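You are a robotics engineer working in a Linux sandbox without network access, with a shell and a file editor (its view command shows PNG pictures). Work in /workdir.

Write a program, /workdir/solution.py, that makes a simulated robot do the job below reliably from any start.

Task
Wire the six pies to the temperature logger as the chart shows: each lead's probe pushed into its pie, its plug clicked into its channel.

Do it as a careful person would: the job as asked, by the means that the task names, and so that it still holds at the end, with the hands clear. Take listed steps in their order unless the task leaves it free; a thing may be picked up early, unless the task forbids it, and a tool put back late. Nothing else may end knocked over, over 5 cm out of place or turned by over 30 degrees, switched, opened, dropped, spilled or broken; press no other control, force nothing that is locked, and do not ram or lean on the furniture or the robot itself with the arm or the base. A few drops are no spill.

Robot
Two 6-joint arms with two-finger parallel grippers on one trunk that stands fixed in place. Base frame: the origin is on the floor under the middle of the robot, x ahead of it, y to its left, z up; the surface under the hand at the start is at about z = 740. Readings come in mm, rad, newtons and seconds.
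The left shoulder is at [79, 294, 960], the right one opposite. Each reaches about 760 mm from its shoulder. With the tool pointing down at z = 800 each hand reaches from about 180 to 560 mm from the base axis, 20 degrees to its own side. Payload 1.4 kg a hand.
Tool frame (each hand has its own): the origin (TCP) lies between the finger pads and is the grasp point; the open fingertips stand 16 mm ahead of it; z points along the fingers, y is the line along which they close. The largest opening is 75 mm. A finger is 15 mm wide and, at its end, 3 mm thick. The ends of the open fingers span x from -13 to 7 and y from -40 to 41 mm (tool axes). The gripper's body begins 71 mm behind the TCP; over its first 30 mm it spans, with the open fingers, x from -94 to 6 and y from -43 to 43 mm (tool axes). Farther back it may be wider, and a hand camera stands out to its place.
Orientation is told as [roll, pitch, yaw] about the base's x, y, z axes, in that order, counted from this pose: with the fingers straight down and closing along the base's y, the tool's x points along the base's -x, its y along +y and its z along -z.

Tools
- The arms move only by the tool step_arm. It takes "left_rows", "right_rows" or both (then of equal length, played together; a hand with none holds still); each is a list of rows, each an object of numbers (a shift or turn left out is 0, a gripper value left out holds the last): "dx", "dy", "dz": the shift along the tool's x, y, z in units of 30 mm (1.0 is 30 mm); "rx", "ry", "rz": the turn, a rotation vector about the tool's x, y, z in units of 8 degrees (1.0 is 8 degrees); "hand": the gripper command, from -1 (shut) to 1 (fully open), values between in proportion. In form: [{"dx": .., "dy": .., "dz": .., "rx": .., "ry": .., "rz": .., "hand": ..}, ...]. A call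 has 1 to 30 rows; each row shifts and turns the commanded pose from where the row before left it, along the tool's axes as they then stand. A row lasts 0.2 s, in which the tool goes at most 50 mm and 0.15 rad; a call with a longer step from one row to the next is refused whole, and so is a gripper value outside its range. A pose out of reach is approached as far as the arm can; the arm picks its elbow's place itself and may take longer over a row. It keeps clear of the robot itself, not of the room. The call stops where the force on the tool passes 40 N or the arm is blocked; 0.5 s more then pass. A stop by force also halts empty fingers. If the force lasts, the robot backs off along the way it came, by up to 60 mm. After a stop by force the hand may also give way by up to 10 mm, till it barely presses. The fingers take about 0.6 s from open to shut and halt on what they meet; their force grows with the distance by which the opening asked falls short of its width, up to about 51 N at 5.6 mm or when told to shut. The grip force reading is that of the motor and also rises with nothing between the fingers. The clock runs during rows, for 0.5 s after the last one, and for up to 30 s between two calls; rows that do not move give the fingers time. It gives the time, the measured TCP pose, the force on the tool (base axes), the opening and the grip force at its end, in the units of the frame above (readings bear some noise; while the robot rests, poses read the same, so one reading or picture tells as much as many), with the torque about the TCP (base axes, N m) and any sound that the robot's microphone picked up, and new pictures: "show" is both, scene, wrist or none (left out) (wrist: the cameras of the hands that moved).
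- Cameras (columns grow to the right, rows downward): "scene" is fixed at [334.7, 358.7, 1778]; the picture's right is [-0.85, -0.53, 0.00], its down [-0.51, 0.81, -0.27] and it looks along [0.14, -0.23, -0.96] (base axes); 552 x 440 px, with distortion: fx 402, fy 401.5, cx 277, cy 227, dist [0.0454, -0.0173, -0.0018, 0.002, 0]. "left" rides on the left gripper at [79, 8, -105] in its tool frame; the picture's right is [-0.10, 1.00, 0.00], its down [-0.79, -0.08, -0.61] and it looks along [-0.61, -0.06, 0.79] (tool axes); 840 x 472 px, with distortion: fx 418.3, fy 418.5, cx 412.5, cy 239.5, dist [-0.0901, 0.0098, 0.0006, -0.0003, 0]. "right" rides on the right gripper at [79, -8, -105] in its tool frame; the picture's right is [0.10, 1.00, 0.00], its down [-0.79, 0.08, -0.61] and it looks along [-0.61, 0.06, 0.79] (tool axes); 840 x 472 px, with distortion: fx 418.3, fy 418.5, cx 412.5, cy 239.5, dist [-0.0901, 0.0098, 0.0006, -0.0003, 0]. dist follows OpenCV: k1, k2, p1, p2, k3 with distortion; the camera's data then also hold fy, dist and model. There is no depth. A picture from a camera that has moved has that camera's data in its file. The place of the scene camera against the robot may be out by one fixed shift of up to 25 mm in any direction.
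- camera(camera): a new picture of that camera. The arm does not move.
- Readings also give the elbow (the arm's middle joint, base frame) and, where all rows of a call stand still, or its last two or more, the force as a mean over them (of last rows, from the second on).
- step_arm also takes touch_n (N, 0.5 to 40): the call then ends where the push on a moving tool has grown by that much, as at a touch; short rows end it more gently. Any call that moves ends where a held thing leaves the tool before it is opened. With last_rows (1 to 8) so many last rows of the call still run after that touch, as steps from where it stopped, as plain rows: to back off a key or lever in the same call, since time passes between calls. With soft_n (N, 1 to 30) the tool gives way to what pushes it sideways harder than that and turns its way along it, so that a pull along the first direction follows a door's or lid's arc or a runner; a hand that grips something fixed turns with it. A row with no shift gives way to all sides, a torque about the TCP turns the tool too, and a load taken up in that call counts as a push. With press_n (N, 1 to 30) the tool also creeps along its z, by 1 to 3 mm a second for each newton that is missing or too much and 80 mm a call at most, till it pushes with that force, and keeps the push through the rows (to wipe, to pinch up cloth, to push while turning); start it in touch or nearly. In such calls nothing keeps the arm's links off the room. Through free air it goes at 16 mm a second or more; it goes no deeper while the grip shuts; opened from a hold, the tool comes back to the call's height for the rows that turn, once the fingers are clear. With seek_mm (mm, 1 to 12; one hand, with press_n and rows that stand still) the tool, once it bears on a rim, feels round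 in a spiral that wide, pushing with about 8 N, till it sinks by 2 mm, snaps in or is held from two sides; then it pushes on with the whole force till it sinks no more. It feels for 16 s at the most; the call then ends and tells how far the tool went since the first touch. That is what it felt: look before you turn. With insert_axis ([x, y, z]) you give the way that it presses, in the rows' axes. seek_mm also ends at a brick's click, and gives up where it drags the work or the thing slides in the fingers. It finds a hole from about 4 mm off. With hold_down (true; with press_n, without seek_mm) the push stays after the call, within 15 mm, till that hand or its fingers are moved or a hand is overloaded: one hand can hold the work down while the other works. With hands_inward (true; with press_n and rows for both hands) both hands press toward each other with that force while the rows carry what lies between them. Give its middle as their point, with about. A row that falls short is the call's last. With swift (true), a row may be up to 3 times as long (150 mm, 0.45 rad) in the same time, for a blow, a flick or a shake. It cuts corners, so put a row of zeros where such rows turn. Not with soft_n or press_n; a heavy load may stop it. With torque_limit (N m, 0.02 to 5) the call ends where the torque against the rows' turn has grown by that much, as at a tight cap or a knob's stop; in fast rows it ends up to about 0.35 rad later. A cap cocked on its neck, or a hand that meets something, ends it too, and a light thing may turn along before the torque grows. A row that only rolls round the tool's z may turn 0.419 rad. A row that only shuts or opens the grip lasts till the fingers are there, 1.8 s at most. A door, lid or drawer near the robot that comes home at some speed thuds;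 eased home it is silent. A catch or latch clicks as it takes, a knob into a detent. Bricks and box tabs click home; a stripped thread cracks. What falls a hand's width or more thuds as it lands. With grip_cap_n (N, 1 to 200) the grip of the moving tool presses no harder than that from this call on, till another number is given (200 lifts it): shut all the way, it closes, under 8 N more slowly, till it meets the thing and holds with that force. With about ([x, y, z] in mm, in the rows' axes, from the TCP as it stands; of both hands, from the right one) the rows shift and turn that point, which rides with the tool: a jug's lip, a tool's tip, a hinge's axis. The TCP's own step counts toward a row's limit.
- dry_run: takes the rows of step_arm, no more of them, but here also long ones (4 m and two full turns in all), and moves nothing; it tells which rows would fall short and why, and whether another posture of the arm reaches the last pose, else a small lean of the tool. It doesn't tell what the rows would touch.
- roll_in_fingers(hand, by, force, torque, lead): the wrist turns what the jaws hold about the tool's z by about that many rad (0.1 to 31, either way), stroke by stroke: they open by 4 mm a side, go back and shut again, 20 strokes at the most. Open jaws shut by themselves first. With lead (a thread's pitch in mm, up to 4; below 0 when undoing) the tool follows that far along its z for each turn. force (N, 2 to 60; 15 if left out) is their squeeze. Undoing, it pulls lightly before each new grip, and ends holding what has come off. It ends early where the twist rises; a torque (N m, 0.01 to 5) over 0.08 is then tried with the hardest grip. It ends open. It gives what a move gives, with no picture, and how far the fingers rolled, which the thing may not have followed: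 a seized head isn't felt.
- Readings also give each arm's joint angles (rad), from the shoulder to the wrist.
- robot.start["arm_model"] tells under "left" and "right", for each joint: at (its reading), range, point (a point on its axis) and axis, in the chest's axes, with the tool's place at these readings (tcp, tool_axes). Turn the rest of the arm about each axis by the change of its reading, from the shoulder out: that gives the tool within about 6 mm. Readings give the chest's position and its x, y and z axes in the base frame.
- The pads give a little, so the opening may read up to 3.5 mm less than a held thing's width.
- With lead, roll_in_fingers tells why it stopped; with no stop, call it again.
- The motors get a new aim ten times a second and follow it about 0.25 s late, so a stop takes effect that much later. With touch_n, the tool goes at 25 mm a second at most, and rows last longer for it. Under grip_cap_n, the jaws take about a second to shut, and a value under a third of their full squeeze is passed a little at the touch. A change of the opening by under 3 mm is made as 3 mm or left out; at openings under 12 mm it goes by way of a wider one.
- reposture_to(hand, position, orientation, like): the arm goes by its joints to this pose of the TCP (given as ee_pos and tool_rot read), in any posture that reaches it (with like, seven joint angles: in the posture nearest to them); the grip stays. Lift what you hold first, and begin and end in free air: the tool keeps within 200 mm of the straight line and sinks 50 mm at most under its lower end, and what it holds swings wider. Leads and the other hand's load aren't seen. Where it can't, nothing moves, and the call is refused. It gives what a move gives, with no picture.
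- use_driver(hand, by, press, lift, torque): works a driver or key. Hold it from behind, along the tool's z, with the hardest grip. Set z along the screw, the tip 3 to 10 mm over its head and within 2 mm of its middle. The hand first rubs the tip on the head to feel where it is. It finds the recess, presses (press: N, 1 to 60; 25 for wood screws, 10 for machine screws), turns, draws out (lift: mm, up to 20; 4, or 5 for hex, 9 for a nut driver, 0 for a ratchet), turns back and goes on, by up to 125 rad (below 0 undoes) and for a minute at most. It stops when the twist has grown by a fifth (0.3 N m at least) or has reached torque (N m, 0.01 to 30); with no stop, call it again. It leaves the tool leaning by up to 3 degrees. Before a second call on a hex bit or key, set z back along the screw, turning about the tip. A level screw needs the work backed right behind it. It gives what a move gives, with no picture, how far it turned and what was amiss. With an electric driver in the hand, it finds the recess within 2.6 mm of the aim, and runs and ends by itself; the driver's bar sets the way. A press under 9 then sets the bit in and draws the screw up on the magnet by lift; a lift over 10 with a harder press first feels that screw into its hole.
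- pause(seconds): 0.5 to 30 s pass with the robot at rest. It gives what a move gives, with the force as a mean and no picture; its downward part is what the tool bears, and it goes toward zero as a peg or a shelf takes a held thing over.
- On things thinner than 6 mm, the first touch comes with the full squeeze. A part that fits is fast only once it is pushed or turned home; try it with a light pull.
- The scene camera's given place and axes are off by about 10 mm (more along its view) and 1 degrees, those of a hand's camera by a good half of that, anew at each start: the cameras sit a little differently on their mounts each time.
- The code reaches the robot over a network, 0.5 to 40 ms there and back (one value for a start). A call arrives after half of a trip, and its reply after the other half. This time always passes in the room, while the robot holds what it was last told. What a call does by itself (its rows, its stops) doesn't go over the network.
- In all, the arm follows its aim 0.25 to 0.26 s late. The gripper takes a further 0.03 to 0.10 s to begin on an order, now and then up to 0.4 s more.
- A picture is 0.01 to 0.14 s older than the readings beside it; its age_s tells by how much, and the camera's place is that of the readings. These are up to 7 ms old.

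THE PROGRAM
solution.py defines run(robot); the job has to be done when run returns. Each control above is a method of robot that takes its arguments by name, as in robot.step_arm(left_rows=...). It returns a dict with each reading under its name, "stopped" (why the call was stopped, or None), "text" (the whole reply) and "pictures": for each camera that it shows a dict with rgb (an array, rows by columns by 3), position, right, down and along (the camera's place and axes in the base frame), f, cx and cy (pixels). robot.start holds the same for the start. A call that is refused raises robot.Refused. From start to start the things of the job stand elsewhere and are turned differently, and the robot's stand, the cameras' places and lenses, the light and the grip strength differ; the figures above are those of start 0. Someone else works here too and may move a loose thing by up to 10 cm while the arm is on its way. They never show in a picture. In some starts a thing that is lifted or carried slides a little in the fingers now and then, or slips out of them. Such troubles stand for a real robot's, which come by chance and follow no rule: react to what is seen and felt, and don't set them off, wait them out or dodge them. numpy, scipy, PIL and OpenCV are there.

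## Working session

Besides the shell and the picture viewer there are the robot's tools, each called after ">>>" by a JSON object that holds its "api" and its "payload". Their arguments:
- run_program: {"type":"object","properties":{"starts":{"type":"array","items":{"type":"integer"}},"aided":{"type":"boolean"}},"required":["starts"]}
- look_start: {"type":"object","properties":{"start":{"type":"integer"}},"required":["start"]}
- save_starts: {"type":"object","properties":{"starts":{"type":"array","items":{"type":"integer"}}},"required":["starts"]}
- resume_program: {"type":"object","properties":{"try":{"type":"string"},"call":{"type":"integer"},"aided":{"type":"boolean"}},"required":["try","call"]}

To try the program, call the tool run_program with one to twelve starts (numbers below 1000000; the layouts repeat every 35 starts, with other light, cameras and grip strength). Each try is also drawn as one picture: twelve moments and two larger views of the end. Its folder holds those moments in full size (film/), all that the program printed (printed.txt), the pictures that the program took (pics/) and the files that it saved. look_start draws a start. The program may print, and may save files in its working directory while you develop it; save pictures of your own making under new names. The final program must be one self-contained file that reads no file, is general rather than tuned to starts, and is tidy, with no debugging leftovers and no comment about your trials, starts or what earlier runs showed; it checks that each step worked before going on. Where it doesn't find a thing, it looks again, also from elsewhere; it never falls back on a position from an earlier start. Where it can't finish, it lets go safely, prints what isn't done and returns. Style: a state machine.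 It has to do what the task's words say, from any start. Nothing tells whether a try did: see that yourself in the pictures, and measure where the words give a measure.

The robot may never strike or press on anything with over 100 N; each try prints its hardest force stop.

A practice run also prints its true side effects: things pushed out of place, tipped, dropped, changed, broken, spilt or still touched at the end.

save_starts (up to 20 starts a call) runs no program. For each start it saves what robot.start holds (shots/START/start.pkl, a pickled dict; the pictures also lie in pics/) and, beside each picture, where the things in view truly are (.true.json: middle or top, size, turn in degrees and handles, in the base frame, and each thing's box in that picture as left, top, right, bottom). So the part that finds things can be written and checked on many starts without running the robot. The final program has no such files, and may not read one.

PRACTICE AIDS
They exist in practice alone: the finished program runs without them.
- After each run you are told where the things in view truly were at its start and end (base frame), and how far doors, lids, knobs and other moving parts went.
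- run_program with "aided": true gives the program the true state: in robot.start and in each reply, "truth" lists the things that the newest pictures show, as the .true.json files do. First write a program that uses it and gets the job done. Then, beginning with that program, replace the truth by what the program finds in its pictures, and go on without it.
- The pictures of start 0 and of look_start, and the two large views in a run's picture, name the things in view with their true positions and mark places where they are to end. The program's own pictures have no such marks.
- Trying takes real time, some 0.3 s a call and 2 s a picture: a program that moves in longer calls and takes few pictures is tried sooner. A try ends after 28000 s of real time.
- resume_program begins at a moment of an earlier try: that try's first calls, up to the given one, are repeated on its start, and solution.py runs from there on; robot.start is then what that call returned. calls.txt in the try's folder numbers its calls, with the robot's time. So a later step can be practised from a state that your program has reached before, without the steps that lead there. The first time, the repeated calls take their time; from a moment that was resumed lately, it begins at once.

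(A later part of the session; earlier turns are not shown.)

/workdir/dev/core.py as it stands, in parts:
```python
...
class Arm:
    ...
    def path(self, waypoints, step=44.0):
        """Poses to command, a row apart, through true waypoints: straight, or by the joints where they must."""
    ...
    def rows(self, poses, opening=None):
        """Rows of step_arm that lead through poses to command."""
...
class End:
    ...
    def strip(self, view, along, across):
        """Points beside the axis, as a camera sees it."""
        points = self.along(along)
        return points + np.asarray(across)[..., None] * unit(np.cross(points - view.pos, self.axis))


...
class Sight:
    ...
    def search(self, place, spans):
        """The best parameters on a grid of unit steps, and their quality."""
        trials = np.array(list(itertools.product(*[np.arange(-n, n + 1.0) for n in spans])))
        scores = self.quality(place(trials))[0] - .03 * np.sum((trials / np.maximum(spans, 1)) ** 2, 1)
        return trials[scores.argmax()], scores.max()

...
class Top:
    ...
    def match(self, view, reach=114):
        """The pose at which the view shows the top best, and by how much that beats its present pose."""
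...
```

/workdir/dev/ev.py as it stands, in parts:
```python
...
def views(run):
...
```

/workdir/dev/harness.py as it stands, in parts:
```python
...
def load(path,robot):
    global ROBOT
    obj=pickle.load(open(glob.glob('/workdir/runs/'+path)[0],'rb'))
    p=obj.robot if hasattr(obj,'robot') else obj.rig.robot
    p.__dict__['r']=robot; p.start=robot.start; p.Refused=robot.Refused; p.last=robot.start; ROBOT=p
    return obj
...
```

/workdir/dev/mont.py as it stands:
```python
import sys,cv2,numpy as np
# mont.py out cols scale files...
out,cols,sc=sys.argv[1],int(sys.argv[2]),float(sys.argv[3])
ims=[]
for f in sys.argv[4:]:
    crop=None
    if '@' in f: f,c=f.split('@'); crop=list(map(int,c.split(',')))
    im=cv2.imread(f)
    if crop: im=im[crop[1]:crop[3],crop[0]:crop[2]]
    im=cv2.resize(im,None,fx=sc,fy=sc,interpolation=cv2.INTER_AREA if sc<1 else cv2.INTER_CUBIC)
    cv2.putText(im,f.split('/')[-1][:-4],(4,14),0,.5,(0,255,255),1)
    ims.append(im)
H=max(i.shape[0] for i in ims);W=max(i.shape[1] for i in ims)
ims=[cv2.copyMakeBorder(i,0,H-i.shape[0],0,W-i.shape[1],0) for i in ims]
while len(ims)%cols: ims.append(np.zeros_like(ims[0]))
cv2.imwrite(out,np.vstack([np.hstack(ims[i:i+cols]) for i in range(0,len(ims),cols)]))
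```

```bash
cd /workdir; cat > dev/st.py <<'E'
import sys,glob,re
what=sys.argv[2]
for f in sorted(glob.glob(f'runs/{sys.argv[1]}*/log.txt')):
    run=f.split('/')[1][-7:].split('start')[-1]; rows=[]; cur=None
    for l in open(f):
        n=l.split()[0][1:]; t=l.split('] ',1)[1].strip()
        m=re.match(r'STATE (\w+)_(seek)',t)
        if m: cur=[f's{run} {n} {m.group(1)}:']; rows.append(cur)
        if cur is None: continue
        if what=='pivot':
            if t.startswith('swings'): cur.append('('+t.split('] ')[1]+')')
            if t.startswith('watch'): cur.append(re.search(r'swing (\S+)',t).group(1).split('.')[0]+('?' if float(re.search(r' q(\S+)',t).group(1))<.5 else ''))
            if t.startswith('aim'): m=re.match(r'aim (\S+) lead (\S+)',t); cur.insert(-1,f'|{m.group(1)}+{float(m.group(2)):.0f}>'); slid=re.search(r'slid (\[.*?\])',t).group(1)
            if 'hover' in t and t.startswith('STATE'): cur.append('slid'+slid)
        if what=='pitch':
            if t.startswith('level'): cur.append(t.replace('level q0','').replace(' pitched ','/').replace(' q0',''))
            if '_approach' in t and t.startswith('STATE'): cur.append('T'+t.split(']')[-1])
        if what=='enter':
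            if t.startswith('in hand'): cur.append('f'+re.search(r'farther (\S+)',t).group(1))
            if t.startswith('holes'): cur.append('h%d'%t.count(':'))
            if t.startswith('touch'): cur.append('T'+re.search(r'\[.*?\]',t).group(0).replace('  ',' '))
            if t.startswith('stir'): cur.append('s'+t.split()[1])
            if t.startswith('sink'): cur.append('k'+t.split()[1])
            if t.startswith('press') and float(t.split()[1])>4: cur.append(t.split()[1]+':'+t.split()[3]+('*' if 'True' in t else ''))
        if t.startswith('TROUBLE'): cur.append('!!')
    for r in rows:
        if len(r)>2: print(*r)
E
python3 dev/st.py 024 pivot; python3 dev/st.py 024 pitch; python3 dev/st.py 024 enter
```

```text
s0 63 black_probe: (30 42) 89 |55+7> 61 |37+9> 34 34 slid[ 1.5 -0.5 -3.9]
s0 137 black_plug: (51 54) 86 |59+7> 73 |55+10> 61 |51+12> 59 |51+14> 45 46 slid[-1.1  0.1 -0.8] !!
s0 198 black_plug: (51 54) 86 |59+7> 72 |55+10> 59 |51+12> 49 50 slid[-0.8  0.2 -1.5] !! !!
s0 261 white_probe: (30 42) 89 |55+7> 55 |35+7> 41 |30+9> 33 34 slid[-3.2  1.4 -3. ]
s0 321 white_plug: (33 42) 85 |50+7> 60 |39+10> 39 |33+10> 34 34 slid[-3.6  1.6 -0.5]
s0 369 purple_plug: (30 42) 89 |55+7> 66 |39+10> 45 |31+12> 39 |30+14> 34 35 slid[-2.9  1.7 -2.3] !! !!
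s1 65 black_probe: (30 42) 90 |55+7> 72 |41+13> 41 |30+13> 29 28 slid[-1.  0. -6.]
s1 125 black_plug: (33 42) 114 |79+7> 86 |51+9> 59 |38+11> 28 28 slid[-1.3 -0.2 -5.2] !!
s1 181 black_plug: (33 42) 87 |53+7> 68 |42+11> 48 |35+13> 42 |33+15> 38 38 slid[-1.6  0.1 -3. ]
s1 241 white_probe: (30 42) 80 |45+7> 52 |34+9> 36 |30+10> 31 31 slid[-2.   2.  -4.1]
s2 68 green_plug: (33 42) 90 |55+7> 75 |42+12> 57 |36+16> 31 40 slid[ 1.2  0.7 -2.2] !!
s2 146 green_plug: (33 42) 87 |52+7> 71 |41+12> 59 |36+17> 58 |36+22> 55 |35+27> 49 |33+31> 38 |33+32> 30 24 slid[-3.4  1.5  0.6]
s2 204 green_probe: (24 42) 90 |56+7> 68 |36+11> 42 |27+13> 26 26 slid[-1.2  0.1 -2.6]
s2 255 blue_probe: (30 42) 89 |55+7> 64 |38+10> 42 |30+11> 33 35 slid[-0.8  0.9 -1.2]
s2 307 blue_plug: (33 42) 73 |41+7> 52 |34+10> 37 44 slid[-0.5  0.5 -1.2]
s2 353 red_probe: (24 24) 90 |55+7> 59 |32+8> 48 |29+13> 37 |25+16> 27 |24+17> 21 21 slid[-1.3  0.3 -5.1]
s2 409 red_plug: (33 42) 90 |56+7> 72 |41+11> 46 |33+13> 31 39 slid[ 1.5  0.6 -2.7] !!
s2 481 red_plug: (33 42) 90 |55+7> 69 |40+11> 50 |33+13> 39 |33+15> 37 46 |33+15> 38 |33+16> 36 44 slid[-0.6  0.4 -2.2]
s2 572 black_probe: (30 42) 84 |50+7> 68 |39+13> 39 |30+13> 25 23 slid[ 0. -2.  1.]
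s3 62 green_plug: (30 42) 105 |71+7> 67 |39+6> 45 |32+8> 37 |30+10> 32 38 slid[-0.5 -0.4 -3.4]
s3 112 green_probe: (30 42) 90 |55+7> 63 |38+10> 48 |32+13> 36 |30+14> 33 34 slid[-0.8 -0.7 -3. ] !!
s3 186 green_probe: (24 42) 87 |52+7> 56 |31+8> 48 |29+14> 38 |25+17> 30 |24+18> 23 23 slid[-3.2 -1.9 -0.2] !!
s3 248 blue_probe: (30 42) 89 |55+7> 57 |36+8> 45 |32+11> 33 33 slid[-1.6 -1.  -5. ]
s3 298 blue_plug: (33 42) 76 |42+7> 50 |33+9> 40 |33+11> 33 34 slid[-2.9  0.1 -2.4]
s3 347 red_probe: (24 42) 89 |55+7> 65 |35+10> 41 |26+13> 32 |24+14> 26 26 slid[-1.4 -1.8 -1.8] !!
s5 63 green_plug: (30 42) 89 |54+7> 56 |35+8> 48 |32+11> 44 |31+14> 41 |30+16> 26 36 slid[ 1.9 -0.5  0.1] !! !!
s5 134 green_plug: (33 42) 88 |53+7> 64 |38+10> 46 |33+12> 29 32 slid[ 0.2 -0.6  0.2] !!
s5 207 green_probe: (30 42) 76 |43+7> 54 |35+11> 46 |32+14> 35 36 slid[-0.9 -1.   2. ] !!
s8 67 black_probe: (30 42) 93 |58+7> 45 |32+3> 23 24 slid[ -0.9  -0.1 -13. ] !!
s0 63 black_probe: T 90 .76/-0.78 .68/-0.69
s0 137 black_plug: T 63 .73/17.83 .57/17.80 .49/22.74 !!
s0 198 black_plug: T 85 .66/30.55 .71/0.71 .68/8.55 !! !!
s0 261 white_probe: T 90 .72/5.73 .75/5.73
s0 321 white_plug: T 90 .69/9.66 .71/8.68 .65/16.66
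s0 369 purple_plug: TSTATE purple_plug_approach cpu25 .75/-0.72 .74/2.72 .76/4.72 .76/5.73 !! !!
s1 125 black_plug: T 90 .82/6.84 .78/13.57 .78/4.71 !!
s1 181 black_plug: T 90 .79/1.74 .80/0.79 .76/11.70 .75/2.73
s1 241 white_probe: T 90 .76/14.68 .72/2.71 .73/5.73
s1 293 white_plug: T 90 .78/1.78 .71/5.71 .53/24.58 !!
s1 327 white_plug: T 90 .79/8.65 .66/17.60 .51/20.56 !!
s2 68 green_plug: T 90 !!
s2 204 green_probe: T 90 .79/18.39 .80/0.79
s2 353 red_probe: T 90 .77/11.73
s2 409 red_plug: T 90 .80/3.73 .76/18.57 !!
s2 572 black_probe: T 90 .76/11.70 .78/2.75
s2 627 black_plug: T 72 !!
s3 112 green_probe: T 90 .80/6.67 !!
s3 186 green_probe: T 85 !!
s3 347 red_probe: T 90 !!
s5 63 green_plug: T 90 !! !!
s5 134 green_plug: T 90 !!
s5 207 green_probe: T 90 .74/2.75 !!
s8 67 black_probe: T 90 .69/12.69 .71/7.71 !!
s0 63 black_probe: f3.0 f6.9 h3 f6.3 h3 T[ 0.9 -1.6 0.9] s8.1 k8.9 k8.9 s8.4 f6.8 h3 T[3.5 1.7 5.3] f6.7 h3 T[ 1.3 0.1 -1.1] s1.8 s1.6 f5.4 h3 T[ 3.5 -0.  0.8] s7.1 k11.0 8:13.5 12:36.6*
s0 137 black_plug: f0.5 !!
s0 198 black_plug: f0.9 f1.3 h2 f1.5 h0 T[ 2. -0.2 2.5] s1.5 s2.3 k12.3 12:9.0 !! !!
s0 261 white_probe: f1.5 f-3.8 h4 f-1.2 h5 T[1.2 0.9 2.3] s-2.3 s-2.1 f-2.2 h5 T[ 1.5 -0.4 -0.7] s4.7 k11.2 8:20.3 12:22.6 16:38.9*
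s0 321 white_plug: f3.3 f0.9 h4 f3.5 h3 T[-0.4 -0.4 -3. ] s8.2 k12.4 12:22.2*
s0 369 purple_plug: f4.0 f4.7 h3 f5.2 h3 T[ 0.5 -0.2 0.9] s4.1 k8.7 12:15.1 !! !!
s1 65 black_probe: f1.8 f5.5 h3 f5.6 h3 T[2.5 0. 1.6] s-1.1 s-1.2 f3.0 h3 T[ 1.1 -0.9 -2.4] s9.3 k15.7 8:24.2 12:33.3*
s1 125 black_plug: f-1.6 !!
s1 181 black_plug: f3.2 f3.8 h2 f2.4 h3 T[1.5 0.9 1. ] s0.5 s-0.1 f3.8 h2 T[-0.4 0.1 -1.3] s5.5 k11.8 12:18.6
s1 241 white_probe: f6.5 f5.3 h4 f2.6 h4 T[-0.2 -0.5 1.4] s1.3 s2.9 k6.8 k9.1 8:14.3 12:15.0 16:33.7*
s2 68 green_plug: f2.9 f4.2 h6 f3.5 h6 T[ 1.4 -1.7 -0.2] s0.8 s1.2 f3.1 h6 T[ 0.5 0.3 -0.8] s4.6 k8.1 12:14.8 !!
s2 146 green_plug: f1.4 f4.3 h6 f3.4 h6 T[ 0.5 0.5 -2.6] s5.1 k9.9 12:11.3 16:14.1 20:23.9* 10.0:22.9*
s2 204 green_probe: f2.3 f7.1 h4 f4.6 h4 T[ 0.3 0.8 -2.9] s7.7 k11.7 8:19.5 12:21.2 16:32.8*
s2 255 blue_probe: f1.9 f3.4 h2 f3.6 h2 T[-0.1 -0.2 -0.4] s3.5 k7.5 8:18.2 12:21.4 16:30.6 20:40.4* 10.0:41.7*
s2 307 blue_plug: f-3.4 f-3.4 h2 f-0.4 h2 T[-0.4 0.1 -3.1] s5.6 k10.4 12:17.6
s2 353 red_probe: f2.2 f4.6 h3 f-2.4 h3 T[-0.9 0.3 -2. ] s5.4 k10.0 8:18.0 12:20.9 16:28.1 20:32.8* 10.0:32.0*
s2 409 red_plug: f3.0 f4.5 h3 f3.7 h1 T[-0.9 1.2 -0. ] s2.9 k5.5 k12.4 12:14.0 16:9.3 !!
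s2 481 red_plug: f2.8 f4.0 h1 f2.9 h1 f3.0 h1 T[ 2.5 -0.7 -0.1] s0.6 s1.1 f2.9 h2 T[ 1.6 -1.2 0.1] s0.6 s0.6 f2.7 h2 T[ 2. -0.3 -0.5] s1.1 s1.2 f2.5 h1 T[ 0.1 0.2 -3. ] s4.5 k9.2 12:15.5
s2 572 black_probe: f2.9 f4.9 h0 f5.0 h0 f1.9 h1 T[ 0.4 1.3 -0.3] s5.6 k11.4 8:20.4 12:27.6 16:36.3*
s3 62 green_plug: f1.3 f6.9 h6 f4.6 h6 T[ 0.2 -0.6 0.6] s4.5 k9.4 12:15.9 16:14.9*
s3 112 green_probe: f2.9 f8.8 h4 f5.0 h4 T[-0.9 1. -2. ] s6.9 k10.1 8:15.5 12:18.5 16:29.5 !!
s3 186 green_probe: f1.6 !!
s3 248 blue_probe: f2.5 f3.7 h3 f6.7 h3 T[0.5 0.8 1.9] s3.5 k8.7 8:14.3 12:19.2 16:35.3*
s3 298 blue_plug: f-1.4 f0.5 h3 f-0.0 h3 T[ 0.1 -0.8 -0.3] s5.9 k12.4 12:23.5*
s3 347 red_probe: f2.7 f6.8 h5 f6.5 h5 T[1.2 0.1 2.4] s-2.2 s-2.2 f5.4 h5 T[ 1.8 -1. -1. ] s4.4 k8.1 8:17.8 12:22.2 16:30.8 20:33.5 10.0:33.5 !!
s5 63 green_plug: f-2.3 f0.7 h6 f1.7 h6 T[-1.  0.2 -2.7] s5.8 k11.7 12:20.1 !! !!
s5 134 green_plug: f-2.3 f1.9 h6 f2.6 h6 T[-0.6 -0. -3.4] s6.4 k10.6 12:16.5 !!
s5 207 green_probe: f-1.4 f1.1 h3 f0.8 h4 T[ 0.3 1.1 -3.4] s6.6 k11.2 8:13.8 12:26.6 16:32.4 !!
s8 67 black_probe: f3.1 f12.4 h3 f6.6 h3 T[ 1.8 -0.1 3.3] s4.7 k10.2 8:15.4 12:24.1 16:34.6* !!
```

```bash
cd /workdir; awk '$1>=620&&$1<=632' runs/024_start2/trace.txt | cut -c1-190; ls runs/024_start2/dbg | tail -12 | tr '\n' ' '; ls runs/024_start8/dbg | sed -n 16,24p | tr '\n' ' '; python3 dev/mont.py o.png 2 1 runs/024_start2/dbg/0569_left.png runs/024_start2/dbg/0626_left.png runs/024_start2/dbg/0629_ends.png runs/024_start8/dbg/0128_ends.png
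```

```text
620 654.5 step_arm {'right_rows': 3} [317.8, -22.6, 837.0] F[0.3, 1.3, 7.2] w10.6 g58.8 stops so far: 5, the hardest at 106 N
621 655.8 step_arm {'right_rows': 4} [312.5, -25.7, 828.0] F[0.8, 2.9, 22.9] w10.6 g59.1 heard: snap stops so far: 5, the hardest at 106 N
622 657.2 step_arm {'right_rows': 4} [316.2, -22.8, 830.7] F[-0.3, -1.3, 15.6] w10.6 g59.5 stops so far: 5, the hardest at 106 N
623 658.3 step_arm {'right_rows': 3} [317.2, -22.8, 831.5] F[-0.9, -0.3, 9.8] w10.6 g59.1 stops so far: 5, the hardest at 106 N
624 659.5 step_arm {'right_rows': 2} [298.9, -42.8, 812.5] F[-0.6, -0.9, 2.1] w21.6 g0.2 stops so far: 5, the hardest at 106 N
625 661.2 step_arm {'right_rows': 6} [260.8, -86.4, 839.2] F[2.1, 3.6, -1.1] w21.6 g0.0 stops so far: 5, the hardest at 106 N
626 661.2 camera {'camera': 'right'}
627 662.5 step_arm {'right_rows': 3} [259.1, -89.4, 927.8] F[0.1, 1.5, -4.0] w21.3 g0.1 stops so far: 5, the hardest at 106 N
628 664.5 step_arm {'right_rows': 7} [299.6, -240.9, 929.1] F[-6.4, 8.4, -5.9] w74.4 g0.0 stops so far: 5, the hardest at 106 N
629 664.5 camera {'camera': 'right'}
630 667.6 step_arm {'right_rows': 9} [383.4, -222.6, 886.1] F[-12.0, -3.2, -3.1] w74.6 g0.0 stops so far: 5, the hardest at 106 N
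631 667.6 camera {'camera': 'right'}
632 669.0 step_arm {'right_rows': 2} [386.7, -234.0, 884.3] F[-8.7, 6.3, -2.5] w74.1 g0.1 stops so far: 5, the hardest at 106 N
0613_aim.png 0613_hand.png 0626_left.png 0629_ends.png 0631_ends.png 0633_ends.png 0635_ends.png 0637_ends.png 0639_ends.png 0641_ends.png 0643_ends.png 0644_trouble.png 0130_ends.png 0132_ends.png 0134_ends.png 0136_ends.png 0138_ends.png 0140_ends.png 0142_ends.png 0144_ends.png 0146_ends.png 
```

View /workdir/o.png

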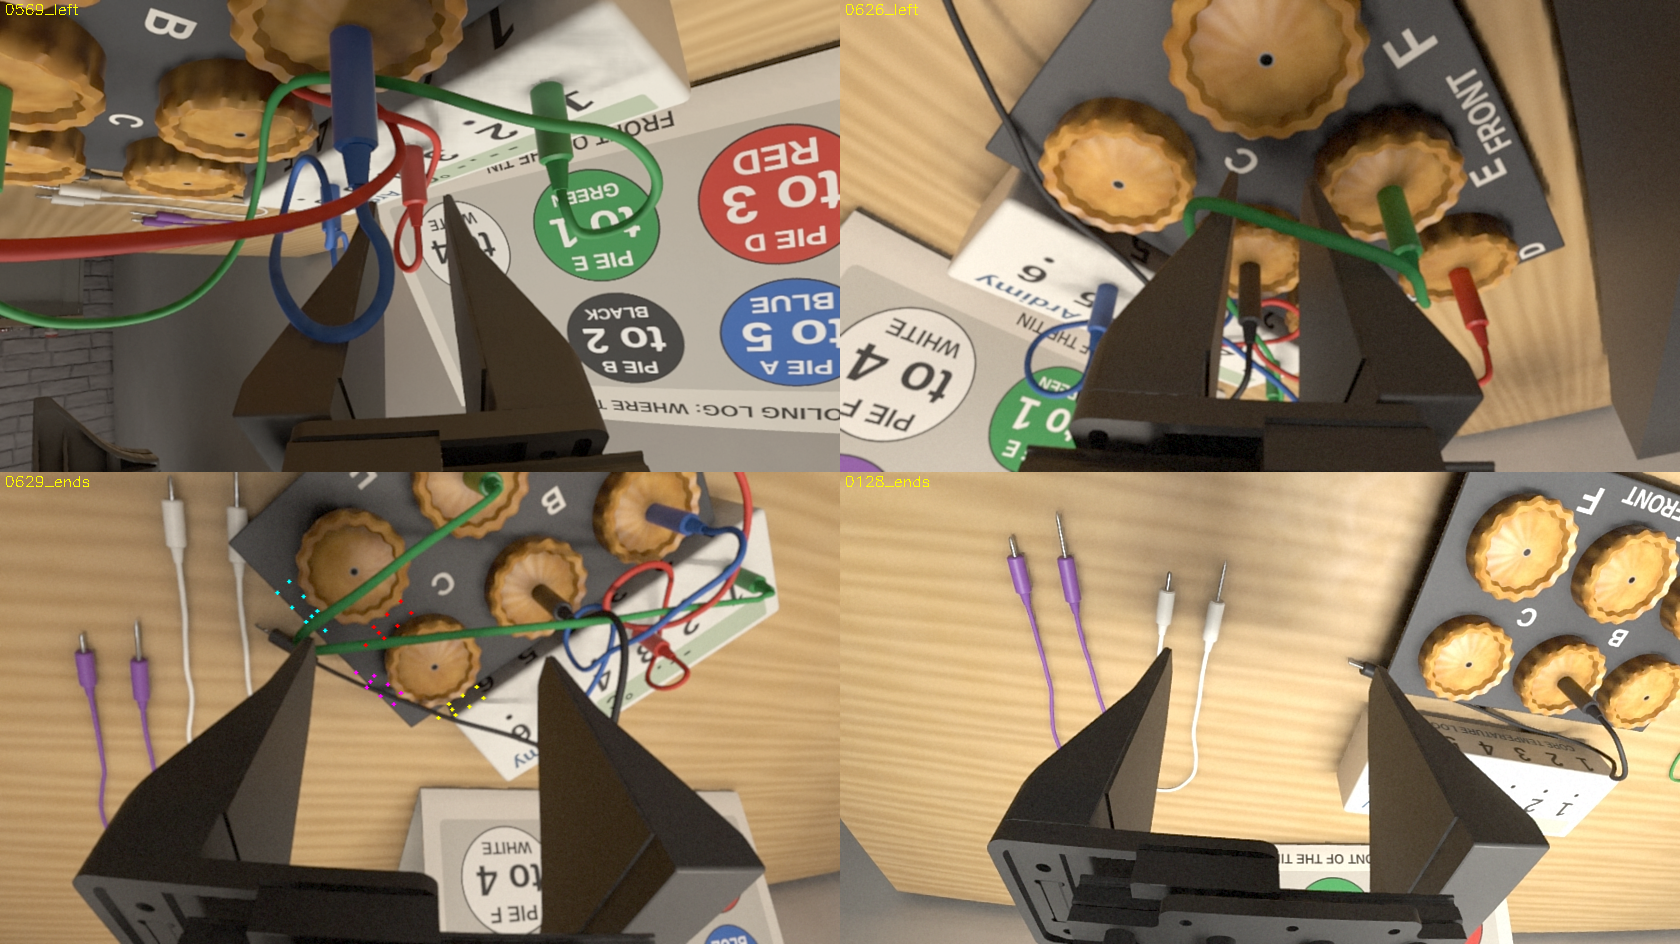

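```bash
cd /workdir; cat > dev/t33.py <<'E'
import sys,pickle,glob; sys.path.insert(0,'dev')
from core import *
for run in sorted(glob.glob('runs/024*')):
    fh=open(run+'/views.pkl','rb'); last={}
    while 1:
        try: v=pickle.load(fh)
        except EOFError: break
        if not v.tag.endswith(('seek','approach')): continue
        for t in v.truth or []:
            if t['name'].endswith('lead') and t['centre'][2]>755:
                key=(tuple(np.round(np.array(t['centre'])/10)))
                if last.get(t['name'])!=key:
                    last[t['name']]=key; print(run[-1],v.n,v.tag,{k:x for k,x in t.items() if k!='box'})
E
python3 dev/t33.py | cut -c1-200 | head -50; ls runs/024_start2/film
```

```text
0 139 black_plug_seek {'name': 'black lead', 'centre': [532.0, 32.0, 815.0], 'corners': [[468.0, 78.0, 834.0], [447.0, -74.0, 763.0], [606.0, 48.0, 807.0], [569.0, 86.0, 841.0]], 'top_z': 863.0}
0 200 black_plug_seek {'name': 'black lead', 'centre': [527.0, -16.0, 806.0], 'corners': [[435.0, -121.0, 749.0], [580.0, -50.0, 802.0], [581.0, 14.0, 825.0], [468.0, 78.0, 834.0]], 'top_z': 859.0}
0 263 white_probe_seek {'name': 'black lead', 'centre': [526.0, 10.0, 809.0], 'corners': [[431.0, -76.0, 760.0], [587.0, -19.0, 800.0], [595.0, 30.0, 803.0], [466.0, 79.0, 834.0]], 'top_z': 858.0}
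0 323 white_plug_seek {'name': 'white lead', 'centre': [450.0, -60.0, 799.0], 'corners': [[378.0, 2.0, 834.0], [439.0, -215.0, 746.0], [439.0, -215.0, 746.0], [494.0, 0.0, 820.0]], 'top_z': 862.0}
0 371 purple_plug_seek {'name': 'black lead', 'centre': [526.0, 17.0, 807.0], 'corners': [[434.0, -80.0, 756.0], [580.0, -9.0, 802.0], [583.0, 57.0, 802.0], [466.0, 78.0, 834.0]], 'top_z': 857.0}
0 371 purple_plug_seek {'name': 'white lead', 'centre': [503.0, 49.0, 841.0], 'corners': [[379.0, 2.0, 834.0], [379.0, 2.0, 834.0], [582.0, 39.0, 879.0], [580.0, 67.0, 862.0]], 'top_z': 879.0}
1 127 black_plug_seek {'name': 'black lead', 'centre': [414.0, 44.0, 784.0], 'corners': [[372.0, -94.0, 746.0], [372.0, -94.0, 746.0], [442.0, 115.0, 776.0], [440.0, 116.0, 790.0]], 'top_z': 864.0}
1 183 black_plug_seek {'name': 'black lead', 'centre': [429.0, -23.0, 803.0], 'corners': [[341.0, -127.0, 746.0], [486.0, -51.0, 799.0], [485.0, 12.0, 815.0], [369.0, 57.0, 834.0]], 'top_z': 861.0}
1 243 white_probe_seek {'name': 'black lead', 'centre': [436.0, 149.0, 820.0], 'corners': [[369.0, 56.0, 834.0], [369.0, 56.0, 834.0], [505.0, 164.0, 832.0], [459.0, 207.0, 777.0]], 'top_z': 860.0}
1 295 white_plug_seek {'name': 'white lead', 'centre': [345.0, -64.0, 780.0], 'corners': [[283.0, -21.0, 834.0], [255.0, -166.0, 746.0], [415.0, -48.0, 754.0], [393.0, -19.0, 797.0]], 'top_z': 855.0}
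2 206 green_probe_seek {'name': 'green lead', 'centre': [404.0, 133.0, 781.0], 'corners': [[283.0, 216.0, 746.0], [397.0, 67.0, 849.0], [476.0, 129.0, 778.0], [283.0, 216.0, 746.0]], 'top_z': 851.0}
2 257 blue_probe_seek {'name': 'green lead', 'centre': [323.0, 18.0, 830.0], 'corners': [[236.0, -30.0, 851.0], [291.0, -50.0, 864.0], [406.0, 82.0, 846.0], [383.0, 96.0, 830.0]], 'top_z': 867.0}
2 309 blue_plug_seek {'name': 'blue lead', 'centre': [386.0, 91.0, 814.0], 'corners': [[313.0, 57.0, 834.0], [451.0, 63.0, 803.0], [457.0, 80.0, 821.0], [334.0, 199.0, 756.0]], 'top_z': 859.0}
2 355 red_probe_seek {'name': 'blue lead', 'centre': [388.0, -30.0, 836.0], 'corners': [[313.0, 57.0, 834.0], [436.0, -100.0, 845.0], [437.0, -100.0, 840.0], [313.0, 57.0, 834.0]], 'top_z': 861.0}
2 411 red_plug_seek {'name': 'red lead', 'centre': [330.0, 114.0, 797.0], 'corners': [[231.0, 52.0, 834.0], [231.0, 52.0, 838.0], [396.0, 103.0, 798.0], [333.0, 239.0, 746.0]], 'top_z': 854.0}
2 483 red_plug_seek {'name': 'red lead', 'centre': [311.0, 123.0, 777.0], 'corners': [[231.0, 51.0, 834.0], [246.0, 53.0, 851.0], [359.0, 217.0, 742.0], [344.0, 231.0, 744.0]], 'top_z': 853.0}
2 483 red_plug_seek {'name': 'blue lead', 'centre': [377.0, -21.0, 838.0], 'corners': [[312.0, 57.0, 834.0], [418.0, -88.0, 845.0], [419.0, -87.0, 841.0], [312.0, 57.0, 834.0]], 'top_z': 869.0}
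2 574 black_probe_seek {'name': 'red lead', 'centre': [333.0, 35.0, 822.0], 'corners': [[231.0, 51.0, 834.0], [392.0, -8.0, 838.0], [393.0, 16.0, 809.0], [231.0, 51.0, 834.0]], 'top_z': 854.0}
2 574 black_probe_seek {'name': 'blue lead', 'centre': [361.0, -17.0, 833.0], 'corners': [[310.0, 61.0, 855.0], [416.0, -81.0, 842.0], [416.0, -81.0, 842.0], [310.0, 61.0, 855.0]], 'top_z': 869.0}
2 629 black_plug_seek {'name': 'red lead', 'centre': [287.0, -85.0, 840.0], 'corners': [[197.0, -133.0, 834.0], [197.0, -133.0, 834.0], [352.0, -69.0, 837.0], [339.0, -52.0, 812.0]], 'top_z': 862.0}
2 629 black_plug_seek {'name': 'blue lead', 'centre': [337.0, -104.0, 837.0], 'corners': [[254.0, -78.0, 855.0], [416.0, -110.0, 844.0], [417.0, -110.0, 839.0], [254.0, -78.0, 855.0]], 'top_z': 873.0}
2 629 black_plug_seek {'name': 'green lead', 'centre': [289.0, -168.0, 872.0], 'corners': [[286.0, -7.0, 831.0], [292.0, -274.0, 910.0], [299.0, -275.0, 908.0], [286.0, -7.0, 831.0]], 'top_z': 910.0}
2 629 black_plug_seek {'name': 'black lead', 'centre': [365.0, -167.0, 850.0], 'corners': [[294.0, -145.0, 877.0], [382.0, -279.0, 757.0], [391.0, -250.0, 773.0], [391.0, -118.0, 872.0]], 'top_z': 921
2 631 black_plug_seek {'name': 'red lead', 'centre': [298.0, -114.0, 837.0], 'corners': [[224.0, -218.0, 834.0], [224.0, -218.0, 834.0], [353.0, -66.0, 833.0], [332.0, -50.0, 806.0]], 'top_z': 854.0}
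2 631 black_plug_seek {'name': 'blue lead', 'centre': [343.0, -119.0, 836.0], 'corners': [[263.0, -148.0, 855.0], [263.0, -148.0, 851.0], [417.0, -110.0, 839.0], [417.0, -110.0, 839.0]], 'top_z': 870.
2 631 black_plug_seek {'name': 'green lead', 'centre': [345.0, -168.0, 850.0], 'corners': [[286.0, -6.0, 831.0], [297.0, -259.0, 834.0], [410.0, -251.0, 868.0], [286.0, -6.0, 831.0]], 'top_z': 869.0}
2 631 black_plug_seek {'name': 'black lead', 'centre': [408.0, -175.0, 825.0], 'corners': [[336.0, -188.0, 856.0], [430.0, -297.0, 758.0], [447.0, -250.0, 782.0], [415.0, -105.0, 836.0]], 'top_z': 879
2 633 black_plug_seek {'name': 'red lead', 'centre': [301.0, -115.0, 838.0], 'corners': [[224.0, -218.0, 834.0], [224.0, -218.0, 834.0], [353.0, -66.0, 833.0], [332.0, -50.0, 806.0]], 'top_z': 854.0}
2 633 black_plug_seek {'name': 'blue lead', 'centre': [347.0, -118.0, 838.0], 'corners': [[264.0, -148.0, 851.0], [264.0, -148.0, 851.0], [419.0, -112.0, 843.0], [419.0, -112.0, 838.0]], 'top_z': 869.
2 633 black_plug_seek {'name': 'green lead', 'centre': [349.0, -169.0, 849.0], 'corners': [[287.0, -7.0, 831.0], [297.0, -259.0, 834.0], [414.0, -254.0, 861.0], [287.0, -7.0, 831.0]], 'top_z': 864.0}
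2 635 black_plug_seek {'name': 'red lead', 'centre': [290.0, -181.0, 837.0], 'corners': [[233.0, -214.0, 853.0], [225.0, -266.0, 834.0], [355.0, -143.0, 837.0], [334.0, -131.0, 807.0]], 'top_z': 856.0
2 635 black_plug_seek {'name': 'blue lead', 'centre': [348.0, -171.0, 835.0], 'corners': [[248.0, -190.0, 851.0], [248.0, -190.0, 855.0], [431.0, -145.0, 841.0], [431.0, -145.0, 841.0]], 'top_z': 868.
2 635 black_plug_seek {'name': 'green lead', 'centre': [309.0, -276.0, 868.0], 'corners': [[267.0, -121.0, 831.0], [331.0, -385.0, 899.0], [338.0, -382.0, 897.0], [267.0, -121.0, 831.0]], 'top_z': 899
2 635 black_plug_seek {'name': 'black lead', 'centre': [382.0, -201.0, 833.0], 'corners': [[298.0, -227.0, 867.0], [438.0, -297.0, 756.0], [448.0, -226.0, 792.0], [373.0, -144.0, 848.0]], 'top_z': 890
2 637 black_plug_seek {'name': 'blue lead', 'centre': [348.0, -170.0, 834.0], 'corners': [[249.0, -189.0, 851.0], [249.0, -189.0, 851.0], [431.0, -145.0, 841.0], [431.0, -145.0, 841.0]], 'top_z': 868.
2 637 black_plug_seek {'name': 'green lead', 'centre': [336.0, -245.0, 846.0], 'corners': [[266.0, -119.0, 836.0], [340.0, -305.0, 847.0], [391.0, -294.0, 805.0], [266.0, -119.0, 831.0]], 'top_z': 880
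2 637 black_plug_seek {'name': 'black lead', 'centre': [392.0, -190.0, 826.0], 'corners': [[318.0, -212.0, 870.0], [441.0, -298.0, 757.0], [451.0, -244.0, 782.0], [382.0, -125.0, 831.0]], 'top_z': 883
3 114 green_probe_seek {'name': 'green lead', 'centre': [504.0, 84.0, 783.0], 'corners': [[378.0, 143.0, 746.0], [574.0, 58.0, 787.0], [577.0, 65.0, 761.0], [378.0, 143.0, 746.0]], 'top_z': 860.0}
3 188 green_probe_seek {'name': 'green lead', 'centre': [486.0, 134.0, 781.0], 'corners': [[368.0, 160.0, 750.0], [472.0, 58.0, 831.0], [551.0, 155.0, 766.0], [509.0, 185.0, 742.0]], 'top_z': 859.0}
3 250 blue_probe_seek {'name': 'green lead', 'centre': [478.0, 138.0, 784.0], 'corners': [[357.0, 154.0, 750.0], [480.0, 59.0, 854.0], [541.0, 164.0, 769.0], [495.0, 194.0, 754.0]], 'top_z': 858.0}
3 300 blue_plug_seek {'name': 'blue lead', 'centre': [400.0, 66.0, 794.0], 'corners': [[408.0, 192.0, 755.0], [419.0, 8.0, 754.0], [440.0, 4.0, 779.0], [408.0, 192.0, 755.0]], 'top_z': 858.0}
3 349 red_probe_seek {'name': 'blue lead', 'centre': [407.0, -28.0, 816.0], 'corners': [[340.0, 76.0, 834.0], [470.0, -105.0, 830.0], [472.0, -104.0, 838.0], [340.0, 76.0, 834.0]], 'top_z': 856.0}
8 128 black_plug_seek {'name': 'black lead', 'centre': [423.0, 79.0, 785.0], 'corners': [[410.0, -48.0, 746.0], [410.0, -48.0, 746.0], [449.0, 149.0, 759.0], [441.0, 152.0, 781.0]], 'top_z': 862.0}
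00_0s.png
01_34s.png
02_59s.png
03_98s.png
04_123s.png
05_172s.png
06_215s.png
07_302s.png
08_375s.png
09_516s.png
10_607s.png
11_699s.png
```

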